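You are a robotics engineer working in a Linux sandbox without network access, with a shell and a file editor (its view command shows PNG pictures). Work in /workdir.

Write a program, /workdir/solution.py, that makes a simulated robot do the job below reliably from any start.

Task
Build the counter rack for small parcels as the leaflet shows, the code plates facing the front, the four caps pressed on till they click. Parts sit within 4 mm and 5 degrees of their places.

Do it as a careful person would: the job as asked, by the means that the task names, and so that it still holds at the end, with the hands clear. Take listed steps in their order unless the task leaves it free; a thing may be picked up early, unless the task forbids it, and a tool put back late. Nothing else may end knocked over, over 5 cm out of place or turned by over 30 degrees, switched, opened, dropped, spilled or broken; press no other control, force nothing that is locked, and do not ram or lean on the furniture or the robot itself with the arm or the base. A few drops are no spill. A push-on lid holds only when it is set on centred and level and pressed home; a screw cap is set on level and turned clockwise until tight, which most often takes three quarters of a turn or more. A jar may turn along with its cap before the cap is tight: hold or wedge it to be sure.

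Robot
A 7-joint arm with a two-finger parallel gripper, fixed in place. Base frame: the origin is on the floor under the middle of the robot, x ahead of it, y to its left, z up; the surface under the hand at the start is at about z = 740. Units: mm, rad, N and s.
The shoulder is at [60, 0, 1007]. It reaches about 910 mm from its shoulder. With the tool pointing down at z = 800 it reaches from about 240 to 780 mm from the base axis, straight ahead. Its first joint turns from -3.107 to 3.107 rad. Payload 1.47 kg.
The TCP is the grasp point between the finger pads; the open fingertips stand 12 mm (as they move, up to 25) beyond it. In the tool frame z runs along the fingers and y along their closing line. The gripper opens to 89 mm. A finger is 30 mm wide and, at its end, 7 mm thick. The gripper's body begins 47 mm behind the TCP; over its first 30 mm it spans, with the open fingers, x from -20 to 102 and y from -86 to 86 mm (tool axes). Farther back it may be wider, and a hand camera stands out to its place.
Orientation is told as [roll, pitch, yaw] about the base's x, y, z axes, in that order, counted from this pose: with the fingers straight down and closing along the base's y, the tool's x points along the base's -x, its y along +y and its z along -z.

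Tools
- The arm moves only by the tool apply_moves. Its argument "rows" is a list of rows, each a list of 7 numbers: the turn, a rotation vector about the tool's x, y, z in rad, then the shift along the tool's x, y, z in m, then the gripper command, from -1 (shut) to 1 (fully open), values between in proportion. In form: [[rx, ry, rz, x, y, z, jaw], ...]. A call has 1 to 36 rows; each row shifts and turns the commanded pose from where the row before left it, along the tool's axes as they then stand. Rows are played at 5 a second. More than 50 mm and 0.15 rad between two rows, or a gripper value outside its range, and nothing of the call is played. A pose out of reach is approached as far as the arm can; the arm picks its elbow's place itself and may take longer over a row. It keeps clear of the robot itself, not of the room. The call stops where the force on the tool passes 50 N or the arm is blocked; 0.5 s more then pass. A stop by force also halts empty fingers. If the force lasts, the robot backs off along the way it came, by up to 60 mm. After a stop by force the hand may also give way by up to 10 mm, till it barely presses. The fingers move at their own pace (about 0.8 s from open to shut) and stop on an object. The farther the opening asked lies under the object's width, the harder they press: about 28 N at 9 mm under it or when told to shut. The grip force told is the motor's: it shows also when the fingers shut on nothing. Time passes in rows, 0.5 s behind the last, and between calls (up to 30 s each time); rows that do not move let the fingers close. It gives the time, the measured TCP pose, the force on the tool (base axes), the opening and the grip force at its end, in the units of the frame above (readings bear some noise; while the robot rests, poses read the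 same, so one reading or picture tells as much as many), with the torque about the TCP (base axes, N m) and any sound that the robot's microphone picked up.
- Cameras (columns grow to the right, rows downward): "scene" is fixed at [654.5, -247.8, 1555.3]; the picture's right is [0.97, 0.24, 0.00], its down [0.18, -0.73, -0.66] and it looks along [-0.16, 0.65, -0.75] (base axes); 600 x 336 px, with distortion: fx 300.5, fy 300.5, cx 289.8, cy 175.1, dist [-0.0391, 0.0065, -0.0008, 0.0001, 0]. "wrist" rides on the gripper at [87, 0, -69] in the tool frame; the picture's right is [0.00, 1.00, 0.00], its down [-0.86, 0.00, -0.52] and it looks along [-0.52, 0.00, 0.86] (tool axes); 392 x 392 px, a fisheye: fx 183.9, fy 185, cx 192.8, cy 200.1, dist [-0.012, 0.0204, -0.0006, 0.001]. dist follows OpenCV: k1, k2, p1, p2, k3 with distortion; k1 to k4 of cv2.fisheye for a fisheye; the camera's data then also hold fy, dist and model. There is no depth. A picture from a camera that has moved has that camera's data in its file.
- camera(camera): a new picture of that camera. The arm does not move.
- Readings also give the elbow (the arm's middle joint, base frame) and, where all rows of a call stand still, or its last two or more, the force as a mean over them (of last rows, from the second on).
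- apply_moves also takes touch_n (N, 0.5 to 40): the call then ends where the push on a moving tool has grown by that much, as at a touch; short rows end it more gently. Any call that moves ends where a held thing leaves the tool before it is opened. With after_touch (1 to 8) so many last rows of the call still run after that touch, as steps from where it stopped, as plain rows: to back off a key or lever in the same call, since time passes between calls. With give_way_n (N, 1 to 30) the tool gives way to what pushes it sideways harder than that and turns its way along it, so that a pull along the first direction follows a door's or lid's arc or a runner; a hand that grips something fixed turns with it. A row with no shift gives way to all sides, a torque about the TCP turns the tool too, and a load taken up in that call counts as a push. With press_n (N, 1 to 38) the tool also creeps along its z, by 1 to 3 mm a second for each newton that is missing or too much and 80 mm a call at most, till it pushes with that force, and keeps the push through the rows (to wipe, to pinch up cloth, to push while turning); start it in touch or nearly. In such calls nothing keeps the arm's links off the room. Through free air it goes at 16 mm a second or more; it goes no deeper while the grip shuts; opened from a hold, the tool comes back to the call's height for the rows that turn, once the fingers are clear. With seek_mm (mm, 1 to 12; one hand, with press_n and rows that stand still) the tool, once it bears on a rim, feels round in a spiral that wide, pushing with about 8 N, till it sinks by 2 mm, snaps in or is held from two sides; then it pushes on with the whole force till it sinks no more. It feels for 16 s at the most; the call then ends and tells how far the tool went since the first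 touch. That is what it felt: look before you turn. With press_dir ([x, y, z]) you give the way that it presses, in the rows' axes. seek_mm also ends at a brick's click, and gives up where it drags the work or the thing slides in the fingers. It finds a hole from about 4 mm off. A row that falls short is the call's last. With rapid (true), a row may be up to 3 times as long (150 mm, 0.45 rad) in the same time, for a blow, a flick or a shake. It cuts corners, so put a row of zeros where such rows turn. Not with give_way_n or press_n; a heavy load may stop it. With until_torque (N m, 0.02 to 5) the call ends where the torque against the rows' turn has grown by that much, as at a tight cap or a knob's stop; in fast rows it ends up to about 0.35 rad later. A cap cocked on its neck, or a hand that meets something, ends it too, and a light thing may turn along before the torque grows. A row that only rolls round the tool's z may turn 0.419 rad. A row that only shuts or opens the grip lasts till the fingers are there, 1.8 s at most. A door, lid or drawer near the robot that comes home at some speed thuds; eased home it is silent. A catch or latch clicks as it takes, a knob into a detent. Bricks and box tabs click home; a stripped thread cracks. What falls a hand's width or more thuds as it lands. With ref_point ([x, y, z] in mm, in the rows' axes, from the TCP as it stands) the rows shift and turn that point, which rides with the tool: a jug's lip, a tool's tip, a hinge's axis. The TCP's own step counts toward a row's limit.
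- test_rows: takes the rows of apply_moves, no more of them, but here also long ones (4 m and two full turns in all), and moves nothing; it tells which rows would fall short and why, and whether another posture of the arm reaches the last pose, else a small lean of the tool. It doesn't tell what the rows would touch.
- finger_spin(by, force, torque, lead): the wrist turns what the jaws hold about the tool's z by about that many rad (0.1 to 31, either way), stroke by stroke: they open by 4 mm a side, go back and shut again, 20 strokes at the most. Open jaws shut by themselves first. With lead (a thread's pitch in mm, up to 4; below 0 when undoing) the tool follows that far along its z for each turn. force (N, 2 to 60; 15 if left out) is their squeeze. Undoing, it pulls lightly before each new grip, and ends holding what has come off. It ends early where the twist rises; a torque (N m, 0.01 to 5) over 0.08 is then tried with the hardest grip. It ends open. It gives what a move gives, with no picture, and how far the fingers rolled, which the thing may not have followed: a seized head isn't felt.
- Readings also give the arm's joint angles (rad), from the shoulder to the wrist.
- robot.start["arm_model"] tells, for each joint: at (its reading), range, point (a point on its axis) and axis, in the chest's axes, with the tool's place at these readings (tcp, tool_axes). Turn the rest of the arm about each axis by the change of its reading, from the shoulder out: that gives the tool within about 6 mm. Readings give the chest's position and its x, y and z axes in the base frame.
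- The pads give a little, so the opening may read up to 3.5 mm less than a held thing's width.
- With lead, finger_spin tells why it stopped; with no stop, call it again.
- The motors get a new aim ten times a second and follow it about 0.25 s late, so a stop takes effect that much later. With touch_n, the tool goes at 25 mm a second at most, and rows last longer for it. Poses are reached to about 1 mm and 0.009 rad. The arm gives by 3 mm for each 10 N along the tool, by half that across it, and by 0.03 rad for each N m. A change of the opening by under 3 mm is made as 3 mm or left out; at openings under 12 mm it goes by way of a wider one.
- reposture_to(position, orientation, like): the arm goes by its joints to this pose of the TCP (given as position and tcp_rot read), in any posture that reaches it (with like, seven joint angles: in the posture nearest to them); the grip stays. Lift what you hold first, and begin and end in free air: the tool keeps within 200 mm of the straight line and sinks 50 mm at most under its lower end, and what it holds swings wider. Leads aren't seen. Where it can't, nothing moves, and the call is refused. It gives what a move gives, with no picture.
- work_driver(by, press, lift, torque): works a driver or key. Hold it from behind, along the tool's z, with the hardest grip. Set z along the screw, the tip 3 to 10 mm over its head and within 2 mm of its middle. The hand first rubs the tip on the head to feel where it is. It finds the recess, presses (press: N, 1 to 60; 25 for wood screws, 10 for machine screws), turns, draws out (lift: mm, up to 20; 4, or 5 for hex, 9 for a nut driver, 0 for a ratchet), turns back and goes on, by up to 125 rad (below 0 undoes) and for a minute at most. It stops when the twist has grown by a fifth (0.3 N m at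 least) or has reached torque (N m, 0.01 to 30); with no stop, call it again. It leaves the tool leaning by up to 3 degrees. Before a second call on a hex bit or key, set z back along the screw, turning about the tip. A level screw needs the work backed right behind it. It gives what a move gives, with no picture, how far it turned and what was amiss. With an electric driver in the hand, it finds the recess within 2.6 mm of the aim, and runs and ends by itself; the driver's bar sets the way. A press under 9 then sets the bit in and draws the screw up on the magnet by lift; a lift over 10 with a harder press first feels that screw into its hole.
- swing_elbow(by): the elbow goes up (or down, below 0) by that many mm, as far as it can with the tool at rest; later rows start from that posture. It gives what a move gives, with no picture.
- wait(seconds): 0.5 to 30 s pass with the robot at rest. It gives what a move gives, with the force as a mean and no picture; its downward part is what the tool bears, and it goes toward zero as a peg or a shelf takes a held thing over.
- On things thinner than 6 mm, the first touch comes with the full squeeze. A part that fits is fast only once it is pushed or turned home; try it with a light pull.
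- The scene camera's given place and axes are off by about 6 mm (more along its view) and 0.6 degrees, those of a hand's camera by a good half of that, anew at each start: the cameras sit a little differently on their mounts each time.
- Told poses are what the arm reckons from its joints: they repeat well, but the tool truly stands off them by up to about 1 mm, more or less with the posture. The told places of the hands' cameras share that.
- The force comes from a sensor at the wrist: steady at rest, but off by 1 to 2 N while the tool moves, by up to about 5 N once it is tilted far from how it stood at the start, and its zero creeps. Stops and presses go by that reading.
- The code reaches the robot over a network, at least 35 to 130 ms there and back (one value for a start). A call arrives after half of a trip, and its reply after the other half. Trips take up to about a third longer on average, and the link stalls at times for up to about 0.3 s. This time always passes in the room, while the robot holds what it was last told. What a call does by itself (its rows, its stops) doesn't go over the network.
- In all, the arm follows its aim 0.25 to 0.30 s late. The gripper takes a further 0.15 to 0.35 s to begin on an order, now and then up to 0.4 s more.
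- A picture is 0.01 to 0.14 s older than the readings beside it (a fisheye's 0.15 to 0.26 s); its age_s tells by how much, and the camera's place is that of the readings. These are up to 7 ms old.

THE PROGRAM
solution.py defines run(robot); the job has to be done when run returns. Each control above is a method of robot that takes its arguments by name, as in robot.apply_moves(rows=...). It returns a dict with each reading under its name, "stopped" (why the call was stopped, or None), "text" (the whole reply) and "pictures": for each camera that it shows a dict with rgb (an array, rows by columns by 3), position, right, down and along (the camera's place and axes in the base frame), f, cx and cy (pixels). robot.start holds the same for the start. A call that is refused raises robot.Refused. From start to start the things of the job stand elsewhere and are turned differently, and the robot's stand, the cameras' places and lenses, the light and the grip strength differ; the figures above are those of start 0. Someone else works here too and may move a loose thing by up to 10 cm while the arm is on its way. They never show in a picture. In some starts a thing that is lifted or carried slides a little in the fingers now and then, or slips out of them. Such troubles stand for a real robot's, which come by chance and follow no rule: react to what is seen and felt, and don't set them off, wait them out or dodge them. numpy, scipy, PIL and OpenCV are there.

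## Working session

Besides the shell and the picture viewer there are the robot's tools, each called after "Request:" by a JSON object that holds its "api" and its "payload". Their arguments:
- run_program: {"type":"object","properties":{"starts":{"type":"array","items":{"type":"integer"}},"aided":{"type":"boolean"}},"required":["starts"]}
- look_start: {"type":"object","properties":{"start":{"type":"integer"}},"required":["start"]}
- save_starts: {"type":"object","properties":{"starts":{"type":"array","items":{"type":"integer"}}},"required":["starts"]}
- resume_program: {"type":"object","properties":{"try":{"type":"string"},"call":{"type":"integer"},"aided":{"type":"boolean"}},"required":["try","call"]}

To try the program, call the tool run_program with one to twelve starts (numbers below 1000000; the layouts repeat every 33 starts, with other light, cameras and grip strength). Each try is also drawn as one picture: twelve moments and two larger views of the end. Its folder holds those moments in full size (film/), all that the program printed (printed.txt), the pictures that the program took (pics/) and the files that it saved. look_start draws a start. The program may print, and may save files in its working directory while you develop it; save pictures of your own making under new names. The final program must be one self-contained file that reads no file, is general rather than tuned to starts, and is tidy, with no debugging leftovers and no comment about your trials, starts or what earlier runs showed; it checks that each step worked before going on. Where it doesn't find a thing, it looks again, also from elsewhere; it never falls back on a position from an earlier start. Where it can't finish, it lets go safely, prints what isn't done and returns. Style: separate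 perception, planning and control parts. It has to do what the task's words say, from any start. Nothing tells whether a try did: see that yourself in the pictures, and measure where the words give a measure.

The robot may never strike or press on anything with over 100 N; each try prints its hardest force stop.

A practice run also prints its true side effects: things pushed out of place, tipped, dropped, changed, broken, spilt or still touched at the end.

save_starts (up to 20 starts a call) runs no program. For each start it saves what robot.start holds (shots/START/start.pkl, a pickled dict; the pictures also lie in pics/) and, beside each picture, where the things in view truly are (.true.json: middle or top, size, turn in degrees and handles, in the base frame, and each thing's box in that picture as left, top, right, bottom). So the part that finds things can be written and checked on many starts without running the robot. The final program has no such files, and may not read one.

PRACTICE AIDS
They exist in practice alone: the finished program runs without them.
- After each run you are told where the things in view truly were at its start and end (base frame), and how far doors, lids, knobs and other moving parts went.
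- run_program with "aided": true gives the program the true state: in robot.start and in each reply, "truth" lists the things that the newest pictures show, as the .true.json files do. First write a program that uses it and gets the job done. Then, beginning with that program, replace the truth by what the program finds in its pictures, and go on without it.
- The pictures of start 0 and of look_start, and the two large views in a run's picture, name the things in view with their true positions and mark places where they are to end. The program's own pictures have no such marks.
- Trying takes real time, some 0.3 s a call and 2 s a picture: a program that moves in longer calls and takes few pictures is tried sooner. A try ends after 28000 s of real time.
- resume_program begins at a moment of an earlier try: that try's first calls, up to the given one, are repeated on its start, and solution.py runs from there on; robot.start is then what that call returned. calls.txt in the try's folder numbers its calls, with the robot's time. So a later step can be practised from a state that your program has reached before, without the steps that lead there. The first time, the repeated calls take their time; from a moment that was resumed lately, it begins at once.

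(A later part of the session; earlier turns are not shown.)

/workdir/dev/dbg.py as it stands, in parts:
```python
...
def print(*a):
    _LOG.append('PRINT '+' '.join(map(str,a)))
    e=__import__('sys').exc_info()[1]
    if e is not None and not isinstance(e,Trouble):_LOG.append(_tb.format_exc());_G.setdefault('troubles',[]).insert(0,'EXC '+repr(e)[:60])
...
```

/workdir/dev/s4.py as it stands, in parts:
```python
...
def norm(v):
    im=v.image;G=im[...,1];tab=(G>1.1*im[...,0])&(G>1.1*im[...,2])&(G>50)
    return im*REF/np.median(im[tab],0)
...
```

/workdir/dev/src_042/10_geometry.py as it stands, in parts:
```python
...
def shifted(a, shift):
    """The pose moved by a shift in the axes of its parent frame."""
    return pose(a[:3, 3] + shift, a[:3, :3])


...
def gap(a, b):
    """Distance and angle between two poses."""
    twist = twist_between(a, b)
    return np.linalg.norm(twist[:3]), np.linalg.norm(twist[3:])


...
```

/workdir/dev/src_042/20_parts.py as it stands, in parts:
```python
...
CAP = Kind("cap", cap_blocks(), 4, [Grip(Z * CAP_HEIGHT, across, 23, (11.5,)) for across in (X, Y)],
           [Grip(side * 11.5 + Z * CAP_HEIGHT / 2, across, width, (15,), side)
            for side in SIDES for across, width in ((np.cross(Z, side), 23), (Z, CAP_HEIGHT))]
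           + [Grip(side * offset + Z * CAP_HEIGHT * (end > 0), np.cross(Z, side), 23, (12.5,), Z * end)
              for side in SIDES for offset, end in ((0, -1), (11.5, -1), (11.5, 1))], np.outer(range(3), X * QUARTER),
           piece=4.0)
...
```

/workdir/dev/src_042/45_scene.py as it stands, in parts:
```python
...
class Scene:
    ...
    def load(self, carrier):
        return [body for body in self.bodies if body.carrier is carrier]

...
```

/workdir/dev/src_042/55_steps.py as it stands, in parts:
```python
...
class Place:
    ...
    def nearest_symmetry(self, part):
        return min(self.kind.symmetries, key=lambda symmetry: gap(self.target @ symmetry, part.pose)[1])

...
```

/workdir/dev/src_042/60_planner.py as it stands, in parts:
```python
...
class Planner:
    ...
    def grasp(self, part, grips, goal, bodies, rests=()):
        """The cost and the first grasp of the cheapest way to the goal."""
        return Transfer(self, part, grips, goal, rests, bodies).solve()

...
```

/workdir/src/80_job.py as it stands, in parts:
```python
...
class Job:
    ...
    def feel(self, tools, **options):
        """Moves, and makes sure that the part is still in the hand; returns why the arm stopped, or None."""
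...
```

```bash
cd /workdir; for r in 1 22; do echo == $r; grep -n -B32 -A6 -m1 "TROUBLE the cap does not click" runs/047_start$r/log.txt | grep -v "fit#[0-9]* base" | cut -c1-200; done
```

```text
== 1
422-[534  1168]   follow {'step': 5, 'touch_n': 4} stop: None left (-0.3 0.1 -0.3 | 0.2 -0.2 -0.1) F [-0.4 -0.1 -0.7] w 23.2 
424-[535  1168]   fit#168 post 0.56 (0.0 0.1 0.1 | 0.0 -0.1 0.0);
425-[535  1168]   fit#169 held cap slid -0.5 tell 0.57 (-0.8 0.1 -0.7 | -0.0 0.0 0.0)
426-[536  1173]   follow {'step': 5, 'touch_n': 4} stop: None left (-0.2 0.7 -0.2 | 0.2 -0.2 -0.0) F [-0.4  0.  -0.8] w 23.2 
427-[537  1175]   follow {'step': 4, 'touch_n': 3} stop: row 6:he force on the tool  left (1.4 0.4 -9.9 | 0.1 0.2 -0.0) F [-0.4 -0.1 -0.4] w 23.2 
428-[538  1177]   follow {'step': 2, 'touch_n': 12} stop: None left (3.0 -1.0 -9.2 | -0.2 0.5 -0.1) F [-0.7 -1.1 10. ] w 23.2 
429-[539  1178] LOWER cap True height 2.8 q [0.2 0.4] 
430-[543  1189]   follow {'step': 2, 'touch_n': 21} stop: row 23the force on the tool left (13.0 0.4 -30.3 | 0.0 0.7 0.4) F [-0.3 -0.5  0.5] w 0.0 snap
431-[545  1195]   follow {'step': 2, 'touch_n': 21} stop: row 18the force on the tool left (12.9 -1.0 -30.5 | 0.3 1.1 -0.0) F [-0.5 -0.6  0.8] w 0.0 
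432-[547  1197] PRESSED
433-[548  1197]   fit#170 cap 0.68 (-0.4 0.2 0.2 | -0.1 -0.0 -0.0); base 0.68 (0.1 0.0 0.1 | -0.0 -0.0 -0.1);
434-[548  1197] SEATED cap (0.8 -0.5 0.6 | 0.1 0.0 0.1)
435-[550  1205]   fit#171 cap 0.82 (0.6 0.6 0.0 | 0.0 -0.0 2.3);
436-[550  1205] GRASP cap at [ 0.   0.  14.5] out [0. 0. 1.] w 23 tilt 0 slant 0 depth 11.5 open 45 -> step
437-[552  1208]   follow {'step': 5, 'touch_n': 5} stop: None left (-0.8 -0.4 0.5 | -0.1 -0.1 0.1) F [-0.4  0.  -0.6] w 45.0 
438-[554  1212]   follow {'step': 12, 'touch_n': 10} stop: None left (-0.2 -0.1 -0.1 | -0.0 -0.0 0.0) F [-0.4 -0.1 -1.1] w 23.2 
439-[555  1212]   fit#172 held cap slid -0.3 tell 0.70 (-0.3 -0.0 -0.3 | -0.0 0.0 0.0)
440-[555  1212] TOOK cap w 23.2 F [-0.4 -0.1 -1.1] q [-0.1 -1. ]
442-[557  1216]   fit#174 post 0.63 (-0.1 -0.6 0.0 | -0.1 -0.1 -0.0);
443-[557  1216]   fit#175 held cap slid -0.1 tell 0.57 (-0.3 0.1 -0.1 | 0.0 -0.0 -0.0)
444-[559  1221]   follow {'step': 5, 'touch_n': 4} stop: None left (0.4 0.0 -0.3 | 0.2 -0.1 -0.1) F [-0.3  0.  -0.7] w 23.2 
446-[560  1221]   fit#177 post 0.69 (0.1 -0.2 0.2 | -0.1 -0.0 -0.0);
447-[560  1221]   fit#178 held cap slid -0.1 tell 0.49 (-0.3 0.1 -0.1 | 0.0 0.0 0.0)
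448-[561  1224]   follow {'step': 5, 'touch_n': 4} stop: None left (0.6 0.1 -0.4 | 0.1 0.4 -0.1) F [-0.5 -0.1 -0.8] w 23.2 
449-[562  1226]   follow {'step': 4, 'touch_n': 3} stop: row 5:he force on the tool  left (0.1 0.0 -10.2 | 0.1 0.3 -0.0) F [-0.4 -0.2 -0.2] w 23.2 
450-[563  1228]   follow {'step': 2, 'touch_n': 12} stop: row 7:he force on the tool  left (2.1 0.2 -10.4 | -0.5 0.5 -0.1) F [-0.6 -0.2  0.9] w 23.2 
451-[563  1228] LOWER cap True height 3.4 q [ 0.1 -0.1] 
452-[567  1238]   follow {'step': 2, 'touch_n': 21} stop: row 20the force on the tool left (4.1 -0.2 -34.1 | 0.1 0.9 -0.0) F [-1.  -0.5  1.3] w 0.0 snap
453-[569  1243]   follow {'step': 2, 'touch_n': 21} stop: row 15the force on the tool left (3.6 0.3 -34.3 | 0.1 0.8 -0.1) F [-0.7 -0.3  0.3] w 0.0 
454:[571  1245] TROUBLE the cap does not click home
455-PRINT Looking again: the cap does not click home.
456-[582  1261]   hunt#8 cap r 220 1.29 [524. 278. 929.] up[0.  0.1 1. ]; 1.22 [524. 278. 929.] up[0. 0. 1.]; 1.22 [524. 278. 929.] up[-0.  0.  1.]
457-[590  1289]   hunt#9 cap r 38 1.19 [524. 278. 929.] up[0.  0.1 1. ]; 1.17 [524. 278. 928.] up[-0.  0.  1.]; 1.16 [524. 278. 928.] up[-0.  0.  1.]
458-[590  1289]   flips cap [2.09] -> [5.01] 
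459-[590  1289]   EXAMINED 1.20 [525. 278. 929.] up[-0.   0.1  1. ]
460-[590  1289] SURVEY base 504,417,760 -55/0; leaflet 684,614,873 -40/0; tray 692,229,748 -45/0; stand 377,643,754 135/0; green c 443,375,772 -55/0; cap 698,71,747 144/0; trestle 201,549,747 45/0; pu
== 22
424-[572  1320]   fit#145 post 0.38 (0.0 0.0 0.0 | 0.0 0.0 -0.0); post 0.00 (0.0 0.0 0.0 | 0.0 0.0 0.0);
425-[572  1320]   fit#146 held wire back slid -0.9 tell 0.78 (-0.7 0.1 -1.0 | -0.0 0.2 0.1)
426-[574  1326]   follow {'step': 5, 'touch_n': 4} stop: None left (0.4 1.5 -0.3 | 0.0 -0.0 0.1) F [ 0.4  0.5 -0.2] w 8.2 
428-[575  1326]   fit#148 post 0.58 (0.5 -0.0 -0.0 | 0.1 0.2 0.0); post 0.30 (-0.1 0.2 0.1 | -0.1 -0.1 0.0);
429-[575  1326]   fit#149 held wire back slid -0.9 tell 0.78 (-0.7 0.1 -1.0 | -0.0 0.1 0.1)
430-[576  1330]   follow {'step': 5, 'touch_n': 4} stop: None left (0.3 0.6 -0.3 | 0.0 0.0 -0.2) F [ 0.5  0.2 -0.1] w 8.2 
431-[577  1335]   follow {'step': 4, 'touch_n': 3} stop: row 20the force on the tool left (1.2 1.0 -9.8 | -0.2 0.1 -0.2) F [0.4 0.4 0.8] w 8.2 
432-[578  1337]   follow {'step': 2, 'touch_n': 12} stop: None left (1.2 0.7 -9.7 | -0.4 0.1 -0.3) F [ 0.3 -0.5 11.8] w 8.2 
433-[579  1338] LOWER wire back True height 3.2 q [ 0.2 -1.5] 
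434-[582  1342]   fit#150 wire back 0.80 (0.3 0.2 0.8 | -0.4 -0.4 -0.0); base 0.73 (0.1 0.2 0.3 | -0.0 0.0 0.0);
435-[582  1342] SEATED wire back (-0.5 -1.1 0.5 | 0.4 0.4 -0.0)
436-[584  1350]   fit#151 cap 0.74 (-0.2 0.5 0.0 | 0.0 0.0 -2.5);
437-[584  1350] GRASP cap at [ 0.   0.  14.5] out [0. 0. 1.] w 23 tilt 0 slant 0 depth 11.5 open 45 -> step
438-[586  1352]   follow {'step': 5, 'touch_n': 5} stop: None left (-0.1 0.2 -0.3 | -0.1 -0.2 -0.3) F [0.5 0.  0.4] w 45.2 
439-[588  1356]   follow {'step': 12, 'touch_n': 10} stop: None left (-0.2 -0.3 -0.4 | -0.0 -0.0 0.2) F [0.5 0.4 0.2] w 23.0 
440-[589  1356]   fit#152 held cap slid 0.1 tell 0.84 (0.6 0.2 0.1 | 0.0 -0.1 0.0)
441-[589  1356] TOOK cap w 23.0 F [0.5 0.4 0.2] q [-0.2  0.4]
443-[591  1361]   fit#154 post 0.67 (0.2 -0.7 -0.0 | 0.1 -0.0 0.0);
444-[591  1361]   fit#155 held cap slid 0.2 tell 0.46 (0.5 0.1 0.2 | 0.0 0.0 0.0)
445-[593  1366]   follow {'step': 5, 'touch_n': 4} stop: None left (-0.9 0.2 0.5 | -0.0 0.2 -0.1) F [0.6 0.1 0.6] w 23.0 
447-[594  1366]   fit#157 post 0.73 (0.2 -0.1 -0.1 | -0.1 -0.0 -0.0);
448-[594  1366]   fit#158 held cap slid 0.3 tell 0.56 (0.4 0.1 0.3 | 0.0 0.0 0.0)
449-[595  1370]   follow {'step': 5, 'touch_n': 4} stop: None left (-0.8 0.3 0.1 | 0.0 -0.0 0.1) F [0.6 0.2 0.6] w 23.0 
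450-[596  1372]   follow {'step': 4, 'touch_n': 3} stop: row 5:he force on the tool  left (0.1 -0.2 -9.6 | 0.0 -0.0 0.1) F [0.5 0.3 1.4] w 23.0 
451-[597  1373]   follow {'step': 2, 'touch_n': 12} stop: None left (1.4 -1.4 -9.0 | 0.1 0.5 -0.0) F [ 0.  -0.2 12.3] w 23.0 
452-[598  1374] LOWER cap True height 2.2 q [0.1 0.4] 
453-[602  1384]   follow {'step': 2, 'touch_n': 21} stop: row 20the force on the tool left (3.1 -2.1 -34.1 | 0.4 0.7 -0.1) F [ 0.7 -0.1  2.4] w 0.0 snap
454-[604  1389]   follow {'step': 2, 'touch_n': 21} stop: row 15the force on the tool left (3.1 -1.7 -34.1 | 0.3 0.5 -0.2) F [0.7 0.1 2. ] w 0.0 
455:[606  1392] TROUBLE the cap does not click home
456-PRINT Looking again: the cap does not click home.
457-[617  1406]   hunt#16 cap r 220 1.06 [373. 474. 926.] up[ 0. -0.  1.]; 1.05 [374. 474. 926.] up[ 0. -0.  1.]; 1.04 [374. 474. 927.] up[0. 0. 1.]
458-[625  1434]   hunt#17 cap r 38 1.14 [372. 473. 928.] up[-0.  -0.1  1. ]; 1.13 [372. 474. 928.] up[-0.   0.1  1. ]; 1.13 [372. 473. 928.] up[-0. -0.  1.]
459-[625  1434]   flips cap [2.16] -> [5.13] 
460-[625  1434]   EXAMINED 1.15 [372. 473. 928.] up[-0.  -0.1  1. ]
461-[625  1434] SURVEY base 494,405,761 -56/0; leaflet 617,597,873 -41/0; tray 658,193,747 -45/0; stand 343,607,754 135/0; green c 432,363,773 -56/0; purple  433,363,860 -56/0; cap 609,-9,747 34/0; ca
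```

```bash
cd /workdir && sed -n 461,500p runs/047_start1/log.txt | cut -c1-220; echo; sed -n 462,490p runs/047_start22/log.txt | cut -c1-220
```

```text
[592  1309]   follow {'step': 2, 'touch_n': 21} stop: row 21the force on the tool left (4.1 -0.6 -34.3 | -0.0 0.9 -0.3) F [-0.8 -0.3  0.2] w 0.0 
[594  1311] TROUBLE the cap does not click home
PRINT Looking again: the cap does not click home.
[605  1326]   hunt#10 cap r 220 1.21 [524. 278. 929.] up[ 0.1 -0.   1. ]; 1.20 [524. 278. 929.] up[0.1 0.  1. ]; 1.19 [524. 278. 929.] up[ 0.1 -0.   1. ]
[613  1354]   hunt#11 cap r 38 1.23 [525. 278. 928.] up[0.  0.1 1. ]; 1.22 [525. 278. 928.] up[0.  0.1 1. ]; 1.22 [525. 278. 928.] up[ 0.1 -0.   1. ]
[613  1354]   flips cap [2.19] -> [5.05] 
[613  1354]   EXAMINED 1.23 [525. 278. 928.] up[0.  0.1 1. ]
[613  1354] SURVEY base 504,417,760 -55/0; leaflet 683,615,873 -40/0; tray 691,229,748 -45/0; stand 377,643,754 135/0; green c 443,375,772 -55/0; cap 698,71,747 144/0; trestle 201,549,747 45/0; purple  443,375,861 -55/0;
[615  1369]   fit#179 cap 0.71 (0.0 -0.3 -0.0 | 0.0 0.0 0.9);
[615  1369] GRASP cap at [ 0.   0.  14.5] out [0. 0. 1.] w 23 tilt 0 slant 4 depth 11.5 open 45 -> step
[617  1372]   follow {'step': 5, 'touch_n': 5} stop: None left (0.2 0.4 0.1 | 0.2 -0.1 -0.1) F [-0.3 -0.2 -1. ] w 44.3 
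[619  1376]   follow {'step': 12, 'touch_n': 10} stop: None left (0.4 -1.1 0.3 | -0.1 -0.0 0.1) F [-2.   2.  -5.7] w 23.6 
[620  1376]   fit#180 held cap slid -0.2 tell 0.36 (-0.2 0.1 -0.1 | 0.0 0.0 -0.0)
[620  1376] TOOK cap w 23.6 F [-2.   2.  -5.7] q [0.4 0. ]
[622  1378]   fit#181 base 0.36 (1.0 -0.5 0.4 | -0.0 0.0 0.2);
[622  1378] TROUBLE the base is not where it was seen
PRINT Looking again: the base is not where it was seen.
[625  1388]   fit#182 held cap slid 0.1 tell 0.22 (0.3 -0.1 0.1 | -0.0 0.0 0.0)
[627  1392]   follow {'step': 5, 'touch_n': 4} stop: row 5:he force on the tool  left (-1.0 -0.4 -1.7 | -0.1 -0.1 0.0) F [-0.5 -0.1 -1. ] w 30.7 
[628  1392]   fit#183 held cap slid 1.4 tell 0.29 (2.0 -0.3 1.4 | -0.0 -0.0 -0.0)
[629  1394]   follow {'step': 5, 'touch_n': 4} stop: None left (-0.9 -0.1 -1.3 | -0.1 -0.1 0.0) F [-0.8  0.   1.1] w 30.7 
[630  1395]   follow {'step': 4, 'touch_n': 3} stop: row 2:he force on the tool  left (-0.8 0.2 -13.3 | -0.1 0.0 0.0) F [-0.8 -0.2 -0.3] w 30.4 
[630  1395] LOWER cap False height 4.8 q [0.1 2.8] 
[633  1398]   fit#184 cap 0.72 (0.9 -4.2 0.0 | -0.0 -0.0 -23.6);
[633  1398] TROUBLE the cap was put by
PRINT Looking again: the cap was put by.
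[644  1414]   hunt#12 cap r 220 1.07 [512. 174. 749.] up[ 0. -0.  1.]; 1.06 [512. 174. 749.] up[ 0. -0.  1.]; 1.06 [512. 173. 748.] up[ 0. -0.  1.]
[652  1442]   hunt#13 cap r 38 1.22 [512. 173. 748.] up[ 0. -0.  1.]; 1.21 [512. 173. 748.] up[-0. -0.  1.]; 1.21 [512. 173. 748.] up[ 0. -0.  1.]
[652  1442]   flips cap [2.16] -> [4.42] 
[652  1442]   EXAMINED 1.22 [512. 173. 748.] up[ 0.1 -0.   1. ]
[652  1442] SURVEY base 505,416,760 -55/0; leaflet 684,615,873 -40/0; tray 692,229,748 -45/0; stand 378,643,754 135/0; green c 444,374,772 -55/0; cap 698,71,747 144/0; trestle 201,549,747 45/0; purple  443,373,861 -55/0;
[654  1457]   fit#185 cap 0.85 (-0.2 -0.0 0.0 | -0.0 -0.0 -0.9);
[654  1457] GRASP cap at [ 0.   0.  14.5] out [0. 0. 1.] w 23 tilt 0 slant 3 depth 11.5 open 45 -> step
[656  1460]   follow {'step': 5, 'touch_n': 5} stop: None left (0.3 -0.4 -0.2 | 0.1 -0.3 -0.1) F [-0.6 -0.2 -1. ] w 45.0 
[658  1464]   follow {'step': 12, 'touch_n': 10} stop: None left (-0.2 -0.2 -0.2 | -0.1 -0.0 -0.0) F [-0.6 -0.2 -1.2] w 23.6 
[659  1464]   fit#186 held cap slid -0.1 tell 0.66 (0.0 0.0 -0.1 | -0.0 0.0 0.0)
[659  1464] TOOK cap w 23.6 F [-0.6 -0.2 -1.2] q [0.2 0. ]
[661  1468]   fit#187 base 0.36 (0.7 -0.5 -0.0 | -0.0 0.0 0.3);
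[661  1468] TROUBLE the base is not where it was seen
PRINT Looking again: the base is not where it was seen.

[627  1449]   fit#159 cap 0.85 (0.6 -0.2 0.0 | -0.0 0.0 -1.4);
[627  1449] GRASP cap at [ 0.   0.  14.5] out [0. 0. 1.] w 23 tilt 0 slant 7 depth 11.5 open 45 -> step
[629  1452]   follow {'step': 5, 'touch_n': 5} stop: None left (-0.4 0.9 -0.1 | -0.0 0.0 -0.0) F [0.2 0.5 0.3] w 44.9 
[631  1456]   follow {'step': 12, 'touch_n': 10} stop: None left (0.2 1.6 2.1 | 0.0 -0.1 -0.2) F [ 2.2 -1.8 -4.3] w 23.8 
[632  1456]   fit#160 held cap slid -0.3 tell 0.50 (-0.4 -0.1 -0.4 | -0.0 -0.0 0.0)
[632  1456] TOOK cap w 23.8 F [ 2.2 -1.8 -4.3] q [0.3 0.5]
[634  1458]   fit#161 base 0.24 (-0.2 3.4 0.5 | -0.0 -0.0 -0.7);
[634  1458] TROUBLE the base is not where it was seen
PRINT Looking again: the base is not where it was seen.
[637  1467]   fit#162 held cap slid -0.2 tell 0.59 (0.2 0.0 -0.2 | 0.0 -0.0 -0.0)
[639  1470]   follow {'step': 5, 'touch_n': 4} stop: row 2:he force on the tool  left (-1.3 -0.0 -20.5 | 0.1 -0.3 -0.2) F [0.2 1.4 2.1] w 23.0 
[640  1470]   fit#163 held cap slid -0.2 tell 0.53 (0.2 0.0 -0.2 | 0.0 -0.0 -0.0)
[641  1471]   follow {'step': 5, 'touch_n': 4} stop: row 2:he force on the tool  left (-0.8 -0.0 -22.4 | 0.1 -0.0 -0.2) F [0.2 0.  2.1] w 23.0 
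[642  1472]   follow {'step': 4, 'touch_n': 3} stop: row 2:he force on the tool  left (-0.6 0.4 -33.4 | 0.1 -0.2 -0.2) F [0.3 0.3 1.7] w 23.0 
[642  1472] LOWER cap False height 26.3 q [0.2 2.7] 
[645  1476]   fit#164 cap 0.35 (5.3 0.8 0.0 | -0.0 -0.0 2.2);
[645  1476] TROUBLE the cap does not sit where it was put
PRINT Looking again: the cap does not sit where it was put.
[656  1491]   hunt#18 cap r 220 0.86 [301. 463. 752.] up[-0.6  0.8 -0. ]; 0.84 [301. 462. 751.] up[ 0.5 -0.9 -0. ]; 0.70 [302. 463. 752.] up[-0.6  0.8 -0. ]
[664  1521]   hunt#19 cap r 38 1.13 [301. 463. 751.] up[-0.6  0.8  0. ]; 1.13 [301. 463. 751.] up[-0.6  0.8  0. ]; 1.12 [301. 463. 751.] up[-0.5  0.8  0. ]
[664  1521]   flips cap [0.02] -> [0.76] 
[664  1521]   EXAMINED 1.12 [301. 463. 750.] up[-0.5  0.8  0. ]
[664  1521] SURVEY base 494,404,761 -56/0; leaflet 617,596,872 -41/0; tray 658,193,747 -45/0; stand 342,607,754 135/0; green c 433,362,773 -56/0; purple  433,363,860 -56/0; cap 609,-9,747 34/0; cap 452,142,747 56/0; cap 
[666  1532]   fit#165 cap 0.69 (0.3 0.5 0.0 | -0.0 -0.0 1.2);
[666  1532]   flips cap [0.76] -> [1.45] 
[666  1532] GRASP cap at [-11.5   0.    7.2] out [-1. -0. -0.] w 23 tilt -30 slant 29 depth 15 open 45 -> step
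[668  1535]   follow {'step': 5, 'touch_n': 5} stop: None left (0.4 0.2 -0.2 | 0.2 0.2 -0.1) F [0.4 0.5 0.4] w 44.5 
[670  1539]   follow {'step': 12, 'touch_n': 10} stop: None left (0.2 0.1 0.1 | -0.1 -0.1 0.0) F [ 0.4 -0.3  0.5] w 23.0 
[671  1539]   fit#166 held cap slid -0.7 tell 0.80 (-0.3 0.1 -0.6 | -0.0 -0.0 0.0)
```

```bash
cd /workdir && python - <<'E'
import glob,re,numpy as np,collections
D=collections.defaultdict(list)
for f in sorted(glob.glob('runs/04[0-7]*/log.txt')):
    L=open(f).read().split('\n');f0=None
    for l in L:
        m=re.search(r"'step': 5, 'touch_n': 5.* F \[(.*?)\]",l)
        if m:f0=np.array(m[1].split(),float)
        m=re.search(r"TOOK (.*?) w \S+ F \[(.*?)\]",l)
        if m and f0 is not None:
            d=np.array(m[2].split(),float)-f0;D[m[1]].append((round(np.linalg.norm(d),1),round(d[2],1),f[5:18]))
for k,v in D.items():
    v.sort();print(k,len(v),'median',v[len(v)//2][:2],'top',v[-4:])
import re
H=collections.defaultdict(list)
for f in sorted(glob.glob('runs/04[67]*/log.txt')):
    for l in open(f):
        m=re.search(r"'touch_n': 21.*left \((\S+) (\S+) (\S+)",l)
        if m:print(m[1],round(-float(m[3])-32,1),'snap' in l,end=' | ')
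E
```

```text
green code plate 41 median (np.float64(0.4), np.float64(-0.2)) top [(np.float64(0.8), np.float64(-0.4), '040_start107/'), (np.float64(0.9), np.float64(-0.7), '040_start104/'), (np.float64(1.0), np.float64(0.4), '042_start203/'), (np.float64(2.3), np.float64(-0.5), '047_start26/l')]
divider 225 median (np.float64(0.5), np.float64(-0.5)) top [(np.float64(0.9), np.float64(0.7), '040_start142/'), (np.float64(1.0), np.float64(-0.8), '042_start205/'), (np.float64(1.0), np.float64(-0.8), '047_start30/l'), (np.float64(1.8), np.float64(-0.2), '041_start9/lo')]
post 182 median (np.float64(0.9), np.float64(-0.8)) top [(np.float64(1.4), np.float64(-1.3), '047_start26/l'), (np.float64(1.6), np.float64(-1.6), '040_start144/'), (np.float64(1.6), np.float64(-1.6), '041_start51/l'), (np.float64(4.3), np.float64(-3.9), '047_start26/l')]
rear beam 43 median (np.float64(1.2), np.float64(-1.2)) top [(np.float64(1.5), np.float64(-1.5), '041_start47/l'), (np.float64(1.6), np.float64(-1.6), '040_start104/'), (np.float64(1.6), np.float64(-1.5), '040_start155/'), (np.float64(1.8), np.float64(-1.7), '047_start9/lo')]
front beam 50 median (np.float64(1.3), np.float64(-1.3)) top [(np.float64(1.6), np.float64(-1.6), '040_start142/'), (np.float64(1.6), np.float64(-1.6), '042_start200/'), (np.float64(1.6), np.float64(-1.6), '047_start9/lo'), (np.float64(1.7), np.float64(-1.6), '041_start47/l')]
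shelf panel 40 median (np.float64(1.8), np.float64(-1.8)) top [(np.float64(2.1), np.float64(-2.1), '042_start201/'), (np.float64(2.1), np.float64(-2.1), '047_start13/l'), (np.float64(2.1), np.float64(-1.9), '042_start210/'), (np.float64(2.4), np.float64(-2.3), '042_start203/')]
purple code plate 52 median (np.float64(0.4), np.float64(-0.2)) top [(np.float64(0.7), np.float64(-0.4), '042_start209/'), (np.float64(0.8), np.float64(-0.7), '040_start155/'), (np.float64(0.8), np.float64(-0.4), '040_start142/'), (np.float64(1.0), np.float64(-1.0), '047_start9/lo')]
wire back 49 median (np.float64(0.8), np.float64(-0.8)) top [(np.float64(1.1), np.float64(-1.0), '040_start144/'), (np.float64(1.1), np.float64(-1.0), '041_start48/l'), (np.float64(1.2), np.float64(-1.2), '041_start9/lo'), (np.float64(1.3), np.float64(-1.3), '041_start9/lo')]
cap 153 median (np.float64(0.4), np.float64(-0.3)) top [(np.float64(1.0), np.float64(0.2), '040_start104/'), (np.float64(1.1), np.float64(-0.2), '042_start208/'), (np.float64(5.5), np.float64(-4.7), '047_start1/lo'), (np.float64(5.5), np.float64(-4.6), '047_start22/l')]
2.3 0.9 True | 2.2 0.9 False | 8.1 -1.0 True | 8.7 -1.2 False | 3.6 0.9 True | 3.0 1.0 False | 9.6 -0.6 True | 9.3 -0.6 False | 3.0 1.2 True | 2.9 1.1 False | 13.0 -1.7 True | 12.9 -1.5 False | 4.1 2.1 True | 3.6 2.3 False | 4.1 2.3 False | -0.1 -31.8 False | 2.3 0.8 True | 2.1 1.1 False | 8.9 -0.4 True | 9.5 -0.4 False | 2.7 0.8 True | 3.1 0.8 False | 1.4 0.4 True | -0.3 0.5 False | 3.1 2.1 True | 3.1 2.1 False | -0.6 -31.7 False | 
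```

```bash
cd /workdir && python - <<'E'
import sys
sys.path.insert(0,'/workdir/dev'); from ed import sub
sub('55','''        """Whether the part sits here."""
        distance, angle = gap(self.target @ self.nearest_symmetry(part), part.pose)
        return distance < 4.5 and angle < 0.07
''','''        """Whether the part sits here; a cap stands proud till it is pressed, and is too small to show its lean well."""
        limits = (7, 0.35) if self.kind is CAP else (4.5, 0.07)
        return bool(np.less(gap(self.target @ self.nearest_symmetry(part), part.pose), limits).all())
''')
sub('80','''        if clicked or abs(height) > 2:''','''        if clicked or height > 5:''')
sub('80','''        start = arm.aim
        part.pose = self.grasp.hold''','''        start, unloaded = arm.aim, arm.force
        part.pose = self.grasp.hold''')
sub('80','''        caught = self.feel([shifted(start, Z * lift)], step=12, touch_n=10)
''','''        caught = self.feel([shifted(start, Z * lift)], step=12, touch_n=10) or (unloaded - arm.force)[2] > self.MOST_WEIGHT
''')
sub('80','''    SURE_MERIT, FAIR_MERIT = 0.75, 0.5
''','''    SURE_MERIT, FAIR_MERIT = 0.75, 0.5
    MOST_WEIGHT = 3.5
''')
E
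grep -n "TOOK post.*-[34]\.[0-9]\]" -B12 -A14 runs/047_start26/log.txt | cut -c1-210; python - <<'E'
import pickle,glob,numpy as np
# force right after shutting vs before
for f in sorted(glob.glob('/workdir/runs/04[27]*/log.pkl')):
    L=pickle.load(open(f,'rb'));out=[]
    for i,(n,kw,r) in enumerate(L):
        if n=='apply_moves' and kw.get('touch_n')==10:
            p=L[i-1][2];a=np.array(p.get('mean force',p['force']));b=np.array(r.get('mean force',r['force']))
            out.append(round((a-b)[2],1))
    print(f[14:26],sorted(out)[:2],sorted(out)[-4:])
E
```

```text
042_start200 [np.float64(0.0), np.float64(-0.0)] [np.float64(1.0), np.float64(1.1), np.float64(1.8), np.float64(1.9)]
042_start201 [np.float64(0.1), np.float64(0.2)] [np.float64(1.1), np.float64(1.4), np.float64(1.5), np.float64(2.0)]
042_start202 [np.float64(-0.3), np.float64(0.0)] [np.float64(1.4), np.float64(1.5), np.float64(1.6), np.float64(2.0)]
042_start203 [np.float64(-0.3), np.float64(-0.3)] [np.float64(1.1), np.float64(1.4), np.float64(1.6), np.float64(2.3)]
042_start204 [np.float64(-0.0), np.float64(0.1)] [np.float64(1.0), np.float64(1.3), np.float64(1.6), np.float64(1.7)]
042_start205 [np.float64(-0.2), np.float64(-0.2)] [np.float64(1.3), np.float64(1.6), np.float64(1.7), np.float64(1.7)]
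042_start206 [np.float64(-0.1), np.float64(0.0)] [np.float64(1.2), np.float64(1.3), np.float64(1.6), np.float64(1.8)]
042_start207 [np.float64(-0.3), np.float64(-0.1)] [np.float64(1.1), np.float64(1.3), np.float64(1.5), np.float64(1.6)]
042_start208 [np.float64(-0.2), np.float64(0.0)] [np.float64(0.8), np.float64(1.3), np.float64(1.5), np.float64(1.8)]
042_start209 [np.float64(0.2), np.float64(0.2)] [np.float64(1.3), np.float64(1.4), np.float64(1.6), np.float64(2.0)]
042_start210 [np.float64(-0.1), np.float64(-0.1)] [np.float64(1.0), np.float64(1.1), np.float64(1.4), np.float64(2.0)]
042_start211 [np.float64(0.0), np.float64(0.0)] [np.float64(1.2), np.float64(1.5), np.float64(1.8), np.float64(2.1)]
047_start1/l [np.float64(0.1), np.float64(0.2)] [np.float64(1.6), np.float64(1.9), np.float64(2.1), np.float64(4.6)]
047_start13/ [np.float64(-0.0), np.float64(0.1)] [np.float64(1.3), np.float64(1.8), np.float64(1.9), np.float64(2.1)]
047_start17/ [np.float64(0.1), np.float64(0.2)] [np.float64(1.2), np.float64(1.3), np.float64(1.5), np.float64(1.6)]
047_start22/ [np.float64(-0.0), np.float64(0.1)] [np.float64(1.5), np.float64(1.6), np.float64(1.9), np.float64(4.7)]
047_start26/ [np.float64(0.1), np.float64(0.1)] [np.float64(1.0), np.float64(1.4), np.float64(1.5), np.float64(2.1)]
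047_start30/ [np.float64(0.2), np.float64(0.2)] [np.float64(1.6), np.float64(1.7), np.float64(1.9), np.float64(2.0)]
047_start45/ [np.float64(0.2), np.float64(0.2)] [np.float64(0.2), np.float64(0.2), np.float64(0.3)]
047_start9/l [np.float64(-0.3), np.float64(-0.3)] [np.float64(1.8), np.float64(1.8), np.float64(1.9), np.float64(2.0)]
```

```bash
cd /workdir && python - <<'E'
import pickle,glob,numpy as np
A=[];B=[]
for f in sorted(glob.glob('/workdir/runs/0[34]*/log.pkl')):
    try:L=pickle.load(open(f,'rb'))
    except Exception as e:continue
    F=lambda r:np.array(r.get('mean force',r['force']))
    ref=None
    for i,(n,kw,r) in enumerate(L):
        if n=='apply_moves' and kw.get('touch_n')==5:ref=F(L[i-1][2])
        if n=='apply_moves' and kw.get('touch_n')==10 and ref is not None and not r['stopped']:
            A.append((round(float((ref-F(r))[2]),1),f[14:26],i));B.append((round(float((F(L[i-1][2])-F(r))[2]),1),f[14:26],i))
print(len(A));print(sorted(A)[-8:]);print(sorted(B)[-8:])
E
```

```text
1574
[(2.1, '040_start101', 199), (2.1, '040_start142', 199), (2.2, '036_start46/', 361), (2.5, '035_start3/l', 451), (3.1, '035_start3/l', 535), (4.5, '036_start7/l', 559), (4.5, '047_start1/l', 619), (4.7, '047_start22/', 631)]
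[(2.4, '035_start32/', 764), (2.7, '035_start3/l', 451), (2.7, '036_start46/', 361), (2.7, '036_start51/', 615), (3.2, '035_start3/l', 535), (4.5, '036_start7/l', 559), (4.6, '047_start1/l', 619), (4.7, '047_start22/', 631)]
```

```bash
cd /workdir && grep -v "fit#\|follow\|hunt#\|flips\|PRINT\|SURVEY" runs/047_start45/log.txt | cut -c1-170 | sed -n 1,60p; cat src/65_layout.py
```

```text
[ 21    58] mount (2.1 -0.2 -4.0 | -0.4 0.3 0.1) offset [ 0.3  1.  -0.1]
[ 23    66] GRASP green code plate at [ 0.  0. 36.] out [0. 0. 1.] w 3.9 tilt 0 slant 0 depth 22 open 26 -> step
[ 28    74] TOOK green code plate w 3.8 F [-0.3  0.  -0.1] q [0.  1.1]
[ 35    85] LOWER green code plate True height 0.1 q [0.2 1.6] 
[ 38    88] SEATED green code plate (-0.9 0.3 0.2 | 0.0 -0.1 -0.0)
[ 40    93] GRASP divider at [ 0.  0. 46.] out [0. 0. 1.] w 3.1 tilt 0 slant 0 depth 31 open 25 -> step
[ 45   100] TOOK divider w 2.9 F [-0.4 -0.3 -0.3] q [ 0.3 -0.2]
[ 47   100] FORCED DROP divider [535.3 391.6 895.2]
[ 49   109] TROUBLE the divider slipped out of the fingers
[ 68   150]   EXAMINED 1.40 [569. 355. 773.] up[-0.8  0.7 -0. ]
[ 72   181] POSTURE True [ 0.6 -0.1 -0.   1.8  0.   1.4 -0. ] None
[ 74   187] GRASP divider at [-1.6  0.  23. ] out [-1.  0.  0.] w 46 tilt -30 slant 47 depth 1.9 open 68 -> tray[645. 296. 795.] up[ 0.  1. -0.]
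[ 81   199] TOOK divider w 46.1 F [ 0.2  0.2 -0.6] q [0.  0.8]
[ 84   205] TROUBLE the divider slipped out of the fingers
[103   247]   EXAMINED 1.39 [606. 316. 751.] up[-0.7  0.6  0.4]
[108   288] SLIDE divider [13.1 15.1  0. ] push slant 0
[108   288] TROUBLE the divider had to be slid
[127   334]   EXAMINED 1.43 [616. 327. 751.] up[-0.7  0.6  0.4]
[132   375] SLIDE divider [13.1 15.2  0. ] push slant 0
[132   375] TROUBLE the divider had to be slid
[151   419]   EXAMINED 1.42 [627. 338. 751.] up[-0.7  0.6  0.4]
[152   451] ELBOW 0.431
[157   462] SLIDE divider [13.1 15.2  0. ] push slant 0
[157   462] TROUBLE the divider had to be slid
[176   505]   EXAMINED 1.42 [638. 349. 750.] up[-0.7  0.6  0.3]
[181   546] SLIDE divider [13.1 15.1  0. ] push slant 0
[181   546] TROUBLE the divider had to be slid
[200   591]   EXAMINED 1.38 [649. 360. 751.] up[-0.7  0.6  0.4]
[201   623] ELBOW 0.435
[206   634] SLIDE divider [-13.  -15.2   0. ] drag slant 0
[206   634] TROUBLE the divider had to be slid
[225   678]   EXAMINED 1.37 [643. 354. 751.] up[-0.7  0.6  0.4]
[230   719] SLIDE divider [-13.  -15.2   0. ] drag slant 0
[230   719] TROUBLE the divider had to be slid
[249   763]   EXAMINED 1.39 [637. 348. 751.] up[-0.7  0.6  0.4]
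[254   805] SLIDE divider [-13.  -15.2   0. ] drag slant 0
[254   805] TROUBLE the divider had to be slid
[273   850]   EXAMINED 1.41 [631. 342. 751.] up[-0.7  0.6  0.4]
[274   881] ELBOW 0.468
[279   892] SLIDE divider [-13.  -15.2   0. ] drag slant 0
[279   892] TROUBLE the divider had to be slid
[298   936]   EXAMINED 1.44 [626. 337. 751.] up[-0.7  0.6  0.4]
[303   977] SLIDE divider [-18.9  -6.6   0. ] drag slant 0
[303   977] TROUBLE the divider had to be slid
[322  1019]   EXAMINED 1.42 [622. 334. 751.] up[-0.7  0.6  0.4]
[323  1050] ELBOW 0.351
[328  1064] SLIDE divider [-13.  -15.2   0. ] push slant 20
[328  1064] TROUBLE the divider had to be slid
[340  1093] ELBOW -0.951
[348  1108]   EXAMINED 1.40 [612. 323. 751.] up[-0.7  0.6  0.4]
[353  1150] SLIDE divider [-13.1 -15.1   0. ] push slant 20
[353  1150] TROUBLE the divider had to be slid
[372  1193]   EXAMINED 1.43 [602. 314. 752.] up[-0.7  0.6  0.4]
[377  1234] SLIDE divider [-12.7 -15.4   0. ] push slant 20
[377  1234] TROUBLE the divider had to be slid
[396  1278]   EXAMINED 1.45 [592. 304. 753.] up[-0.7  0.5  0.5]
[401  1319] SLIDE divider [-12.4 -15.7   0. ] push slant 0
[401  1319] TROUBLE the divider had to be slid
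[420  1363]   EXAMINED 1.45 [583. 292. 753.] up[-0.7  0.6  0.5]
[425  1405] SLIDE divider [13.2 15.   0. ] push slant 0

# ======================================================================================
# Planning: room on the table
# ======================================================================================


class Layout:
    """Decides whether the base and the loose parts can stay where they are, where else they can go, and how."""

    FARTHEST_POST, NEAREST_POST = 706.0, 280.0
    EASY_COST = 11.0

    def __init__(self, planner, scene):
        self.planner, self.scene, self.strokes = planner, scene, []

    def radii(self, points):
        return np.linalg.norm(points[..., :2] - self.planner.kinematics.shoulder[:2], axis=-1)

    def room(self, bodies):
        """A function that tells how far points are from the bodies and from the table's edge."""
        step = int(TopMap.CELL / Relief.CELL)
        free = (Relief(bodies, 0).top[::step, ::step] <= TABLE_Z) & (self.scene.table > 0)
        distance = cv2.distanceTransform(free.astype(np.uint8), cv2.DIST_L2, 5) * TopMap.CELL
        return functools.partial(map_at, distance)

    def base_place(self, base):
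        """The nearest pose for the base with all its posts in easy reach, and the parts that lie in its way."""
        posts = np.array([(i * POST_X, j * POST_Y, 0) for i, j in CORNERS])

        def in_reach(at, margin):
            radii = self.radii(apply(at, posts))
            return radii.max() < self.FARTHEST_POST - margin and radii.min() > self.NEAREST_POST + margin

        if in_reach(base.pose, 0):
            return base.pose, []
        loose, foot = self.scene.loose(), base.shape.skin[base.shape.skin[:, 2] == 0]
        room = self.room(self.scene.without(base, *self.scene.load(base), *loose))
        spare = min(10, room(apply(base.pose, foot)).min())
        options = []
        for shift in itertools.product(range(-140, 141, 7), range(-140, 141, 7), [0]):
            at = shifted(base.pose, shift)
            if in_reach(at, 10) and room(apply(at, foot)).min() >= spare:
                local = [apply(inverse(at), apply(part.pose, part.shape.skin))[:, :2] for part in loose]
                blocking = [part for part, points in zip(loose, local)
                            if (np.abs(points) < base.shape.high[:2] + 8).all(1).any()]
                options.append((np.linalg.norm(shift) + 60 * len(blocking), at, blocking))
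        return min(options, key=lambda option: option[0])[1:] if options else (base.pose, [])

    def turns(self, steps, base, at):
        """For each loose part, its seat and the bodies that will stand about when its turn comes."""
        bodies, turns = self.scene.without(base) + [Body(BASE, at)], {}
        spare = [body for body in bodies if body.carrier is not base]
        for step in steps:
            part = next((body for body in spare if body.kind is step.kind), None)
            if step.part is None and part is not None:
                if part.carrier is None:
                    turns[part] = Place(step.kind, None, at @ step.seat), bodies
                spare.remove(part)
                bodies = [body for body in bodies if body is not part] + [Body(step.kind, at @ step.seat)]
        return turns

    def awkward(self, part, seat, later):
        return self.planner.grasp(part, part.kind.grips, seat, later)[1] is None

    def table_places(self, part, bodies, count=30):
        """Roomy places on the table in easy reach, for each way in which the part can lie."""
        room = self.room([body for body in bodies if body is not part])
        spots = np.stack(np.meshgrid(*(np.arange(low, low + size, 20) for low, size in zip(MAP_CORNER, MAP_SIZE)), [0]), -1)
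        spots = spots.reshape(-1, 3)
        spots = spots[(room(spots) > 25) & (self.radii(spots) > 300) & (self.radii(spots) < 700)]
        remote = np.linalg.norm((spots - part.middle)[:, :2], axis=1) / 20 + np.abs(self.radii(spots) - 480) / 10
        places = []
        for lie in part.kind.lies:
            options, chosen = [], []
            for rotation in turn(np.outer(np.arange(24) * np.pi / 12, Z)) @ lie:
                rest = part.kind.lying(rotation)
                spare = room(spots[:, None] + apply(rest, part.shape.skin[::3])).min(1)
                options += [(cost, shifted(rest @ pose(part.shape.middle), spot))
                            for cost, spot in zip((remote - np.minimum(spare, 60))[spare > 14], spots[spare > 14])]
            for _, at in sorted(options, key=lambda option: option[0]):
                if len(chosen) < count and all(np.dot(gap(at, other), (1 / 70, 1.5)) > 1 for other in chosen):
                    chosen.append(at)
            places += [Place(part.kind, None, at @ pose(-part.shape.middle)) for at in chosen]
        return places

    def holder_places(self, part):
        """The free slots, pockets and sockets that take the part; a divider can also stand on either end."""
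        tray, stand, depth = self.scene.of(TRAY)[0], self.scene.of(STAND)[0], TRAY_TOP - TRAY_DECK
        places = []
        if part.kind is DIVIDER:
            slots = [seat for _, seat in CONTENTS[TRAY]]
            on_end = [seat @ pose((0, 23 * side, 50), turn(X * QUARTER * side)) for side in (-1, 1)
                      for seat in slots + [flat_pose(x, y, TRAY_DECK, QUARTER) for x, y in TRAY_POCKETS]]
            places = [Place(DIVIDER, tray, seat, depth) for seat in slots + on_end]
        elif part.kind is POST:
            places = [Place(POST, stand, seat, STAND_TOP - STAND_DECK) for _, seat in CONTENTS[STAND]]
        elif part.kind in (GREEN_PLATE, PURPLE_PLATE):
            places = [Place(part.kind, tray, flat_pose(x, y, TRAY_DECK, yaw), depth)
                      for x, y in TRAY_POCKETS for yaw in (0, np.pi)]
        relief = Relief([body for body in self.scene.without(part) if body.kind in KIT], 4)
        return [place for place in places if relief.clearance(place.target, part.shape.skin) > 0]

    def landings(self, part):
        """The poses of a part that has fallen straight down, or nearly so, without turning over."""
        relief, foot = Relief(self.scene.bodies, 0), np.r_[part.middle[:2], apply(part.pose, part.shape.corners)[..., 2].min()]
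        steps = [np.array([x, y, 0]) for x in (0, -9, 9) for y in (0, -9, 9)]
        return [shifted(part.pose, step - Z * max(0.0, relief.heights(foot + step))) for step in steps]

    def rests(self, part):
        return self.holder_places(part) + self.table_places(part, self.scene.bodies)

    def next_grasp(self, part, goal, by_rests):
        """The cost and the grasp for a part's next move: to its goal, or to a rest on the way there."""
        kind, bodies = part.kind, self.scene.bodies
        cost, grasp = self.planner.grasp(part, kind.grips, goal, bodies)
        if cost < self.EASY_COST:
            return cost, grasp
        return self.planner.grasp(part, kind.grips + kind.handles, goal, bodies, self.rests(part) if by_rests else ())

    def shifts(self, part, level):
        """Costs, jams and level shifts for a part: the cost falls as the part gets into the open and into easy reach."""
        points, near, on_table = apply(part.pose, part.shape.skin), Relief(self.scene.without(part), 14), self.room([])
        stuck = level.heights(points) < -2.5
        for way in turn(np.outer(np.arange(24) * np.pi / 12, Z)) @ unit(part.length * [1, 1, 0] + 1e-6):
            jam = 0
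            vain = sum(max(0, way @ unit(shift)) ** 6 for at, shift in self.strokes if np.linalg.norm(part.middle - at) < 8)
            for distance in range(5, 125, 5):
                moved = points + way * distance
                jam = max(jam, (level.heights(moved) < -2.5).mean() - stuck.mean())
                if on_table(moved).min() < min(20, on_table(points).min()):
                    break
                if distance in (20, 40, 60, 90, 120):
                    hemmed = ((map_at(near.top, moved) > TABLE_Z) & (near.heights(moved) < 4)).mean()
                    remote = max(0, self.radii(moved.mean(0)) - 620) / 200
                    yield hemmed + 25 * jam + remote + 2 * vain + distance / 500, jam, way * distance

    @staticmethod
    def settled(part, level):
        """The pose that a part is likely to come to: where it is if it is borne there, or else flat on what is below."""
        points = apply(part.pose, part.shape.skin)
        borne = points[level.heights(points) < 3, :2].astype(np.float32)
        if len(borne) and cv2.pointPolygonTest(cv2.convexHull(borne), tuple(part.middle[:2]), True) > -4:
            return part.pose
        flat = shifted(part.kind.lying(levelled(part.pose[:3, :3])), part.middle * [1, 1, 0])
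        return shifted(flat, -Z * np.median(np.sort(level.heights(apply(flat, part.shape.skin)))[:len(points) // 2]))

    def stroke(self, part, goal):
        """The shift after which a part is the easiest to grip, with the fingertips' pose for it; or None."""
        others, options = self.scene.without(part), []
        level, tight = Relief(others, 0, ceiling=apply(part.pose, part.shape.corners)[..., 2].max()), Relief(others, 2)
        rests = self.rests(part)
        for cost, jam, shift in sorted(self.shifts(part, level), key=lambda option: option[0])[:40]:
            fingertip = len(options) < 16 and self.planner.fingertip(part, shift, tight, jam < 0.01)
            if fingertip:
                slid = Body(part.kind, shifted(part.pose, shift))
                after = Body(part.kind, self.settled(slid, level))
                ease = self.planner.grasp(after, part.kind.grips + part.kind.handles, goal, others, rests)[0]
                falls = after.pose is not slid.pose
                options.append((4 * cost + min(ease, 40 + 20 * falls) / 4 + falls, shift, *fingertip))
        return min(options, key=lambda option: option[0])[1:] if options else None

    def free_place(self, part, seat, later):
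        """A place on the table that the part can be taken to now, and to its seat from later; None: there is none."""
        others = [body for body in later if body is not part]
        for place in self.table_places(part, others + self.scene.bodies):
            if (lean_of(place.seat) < 0.1 and not self.awkward(Body(part.kind, place.seat), seat, others)
                    and self.planner.grasp(part, part.kind.grips + part.kind.handles, place, self.scene.bodies)[1]):
                return place
        return None
```

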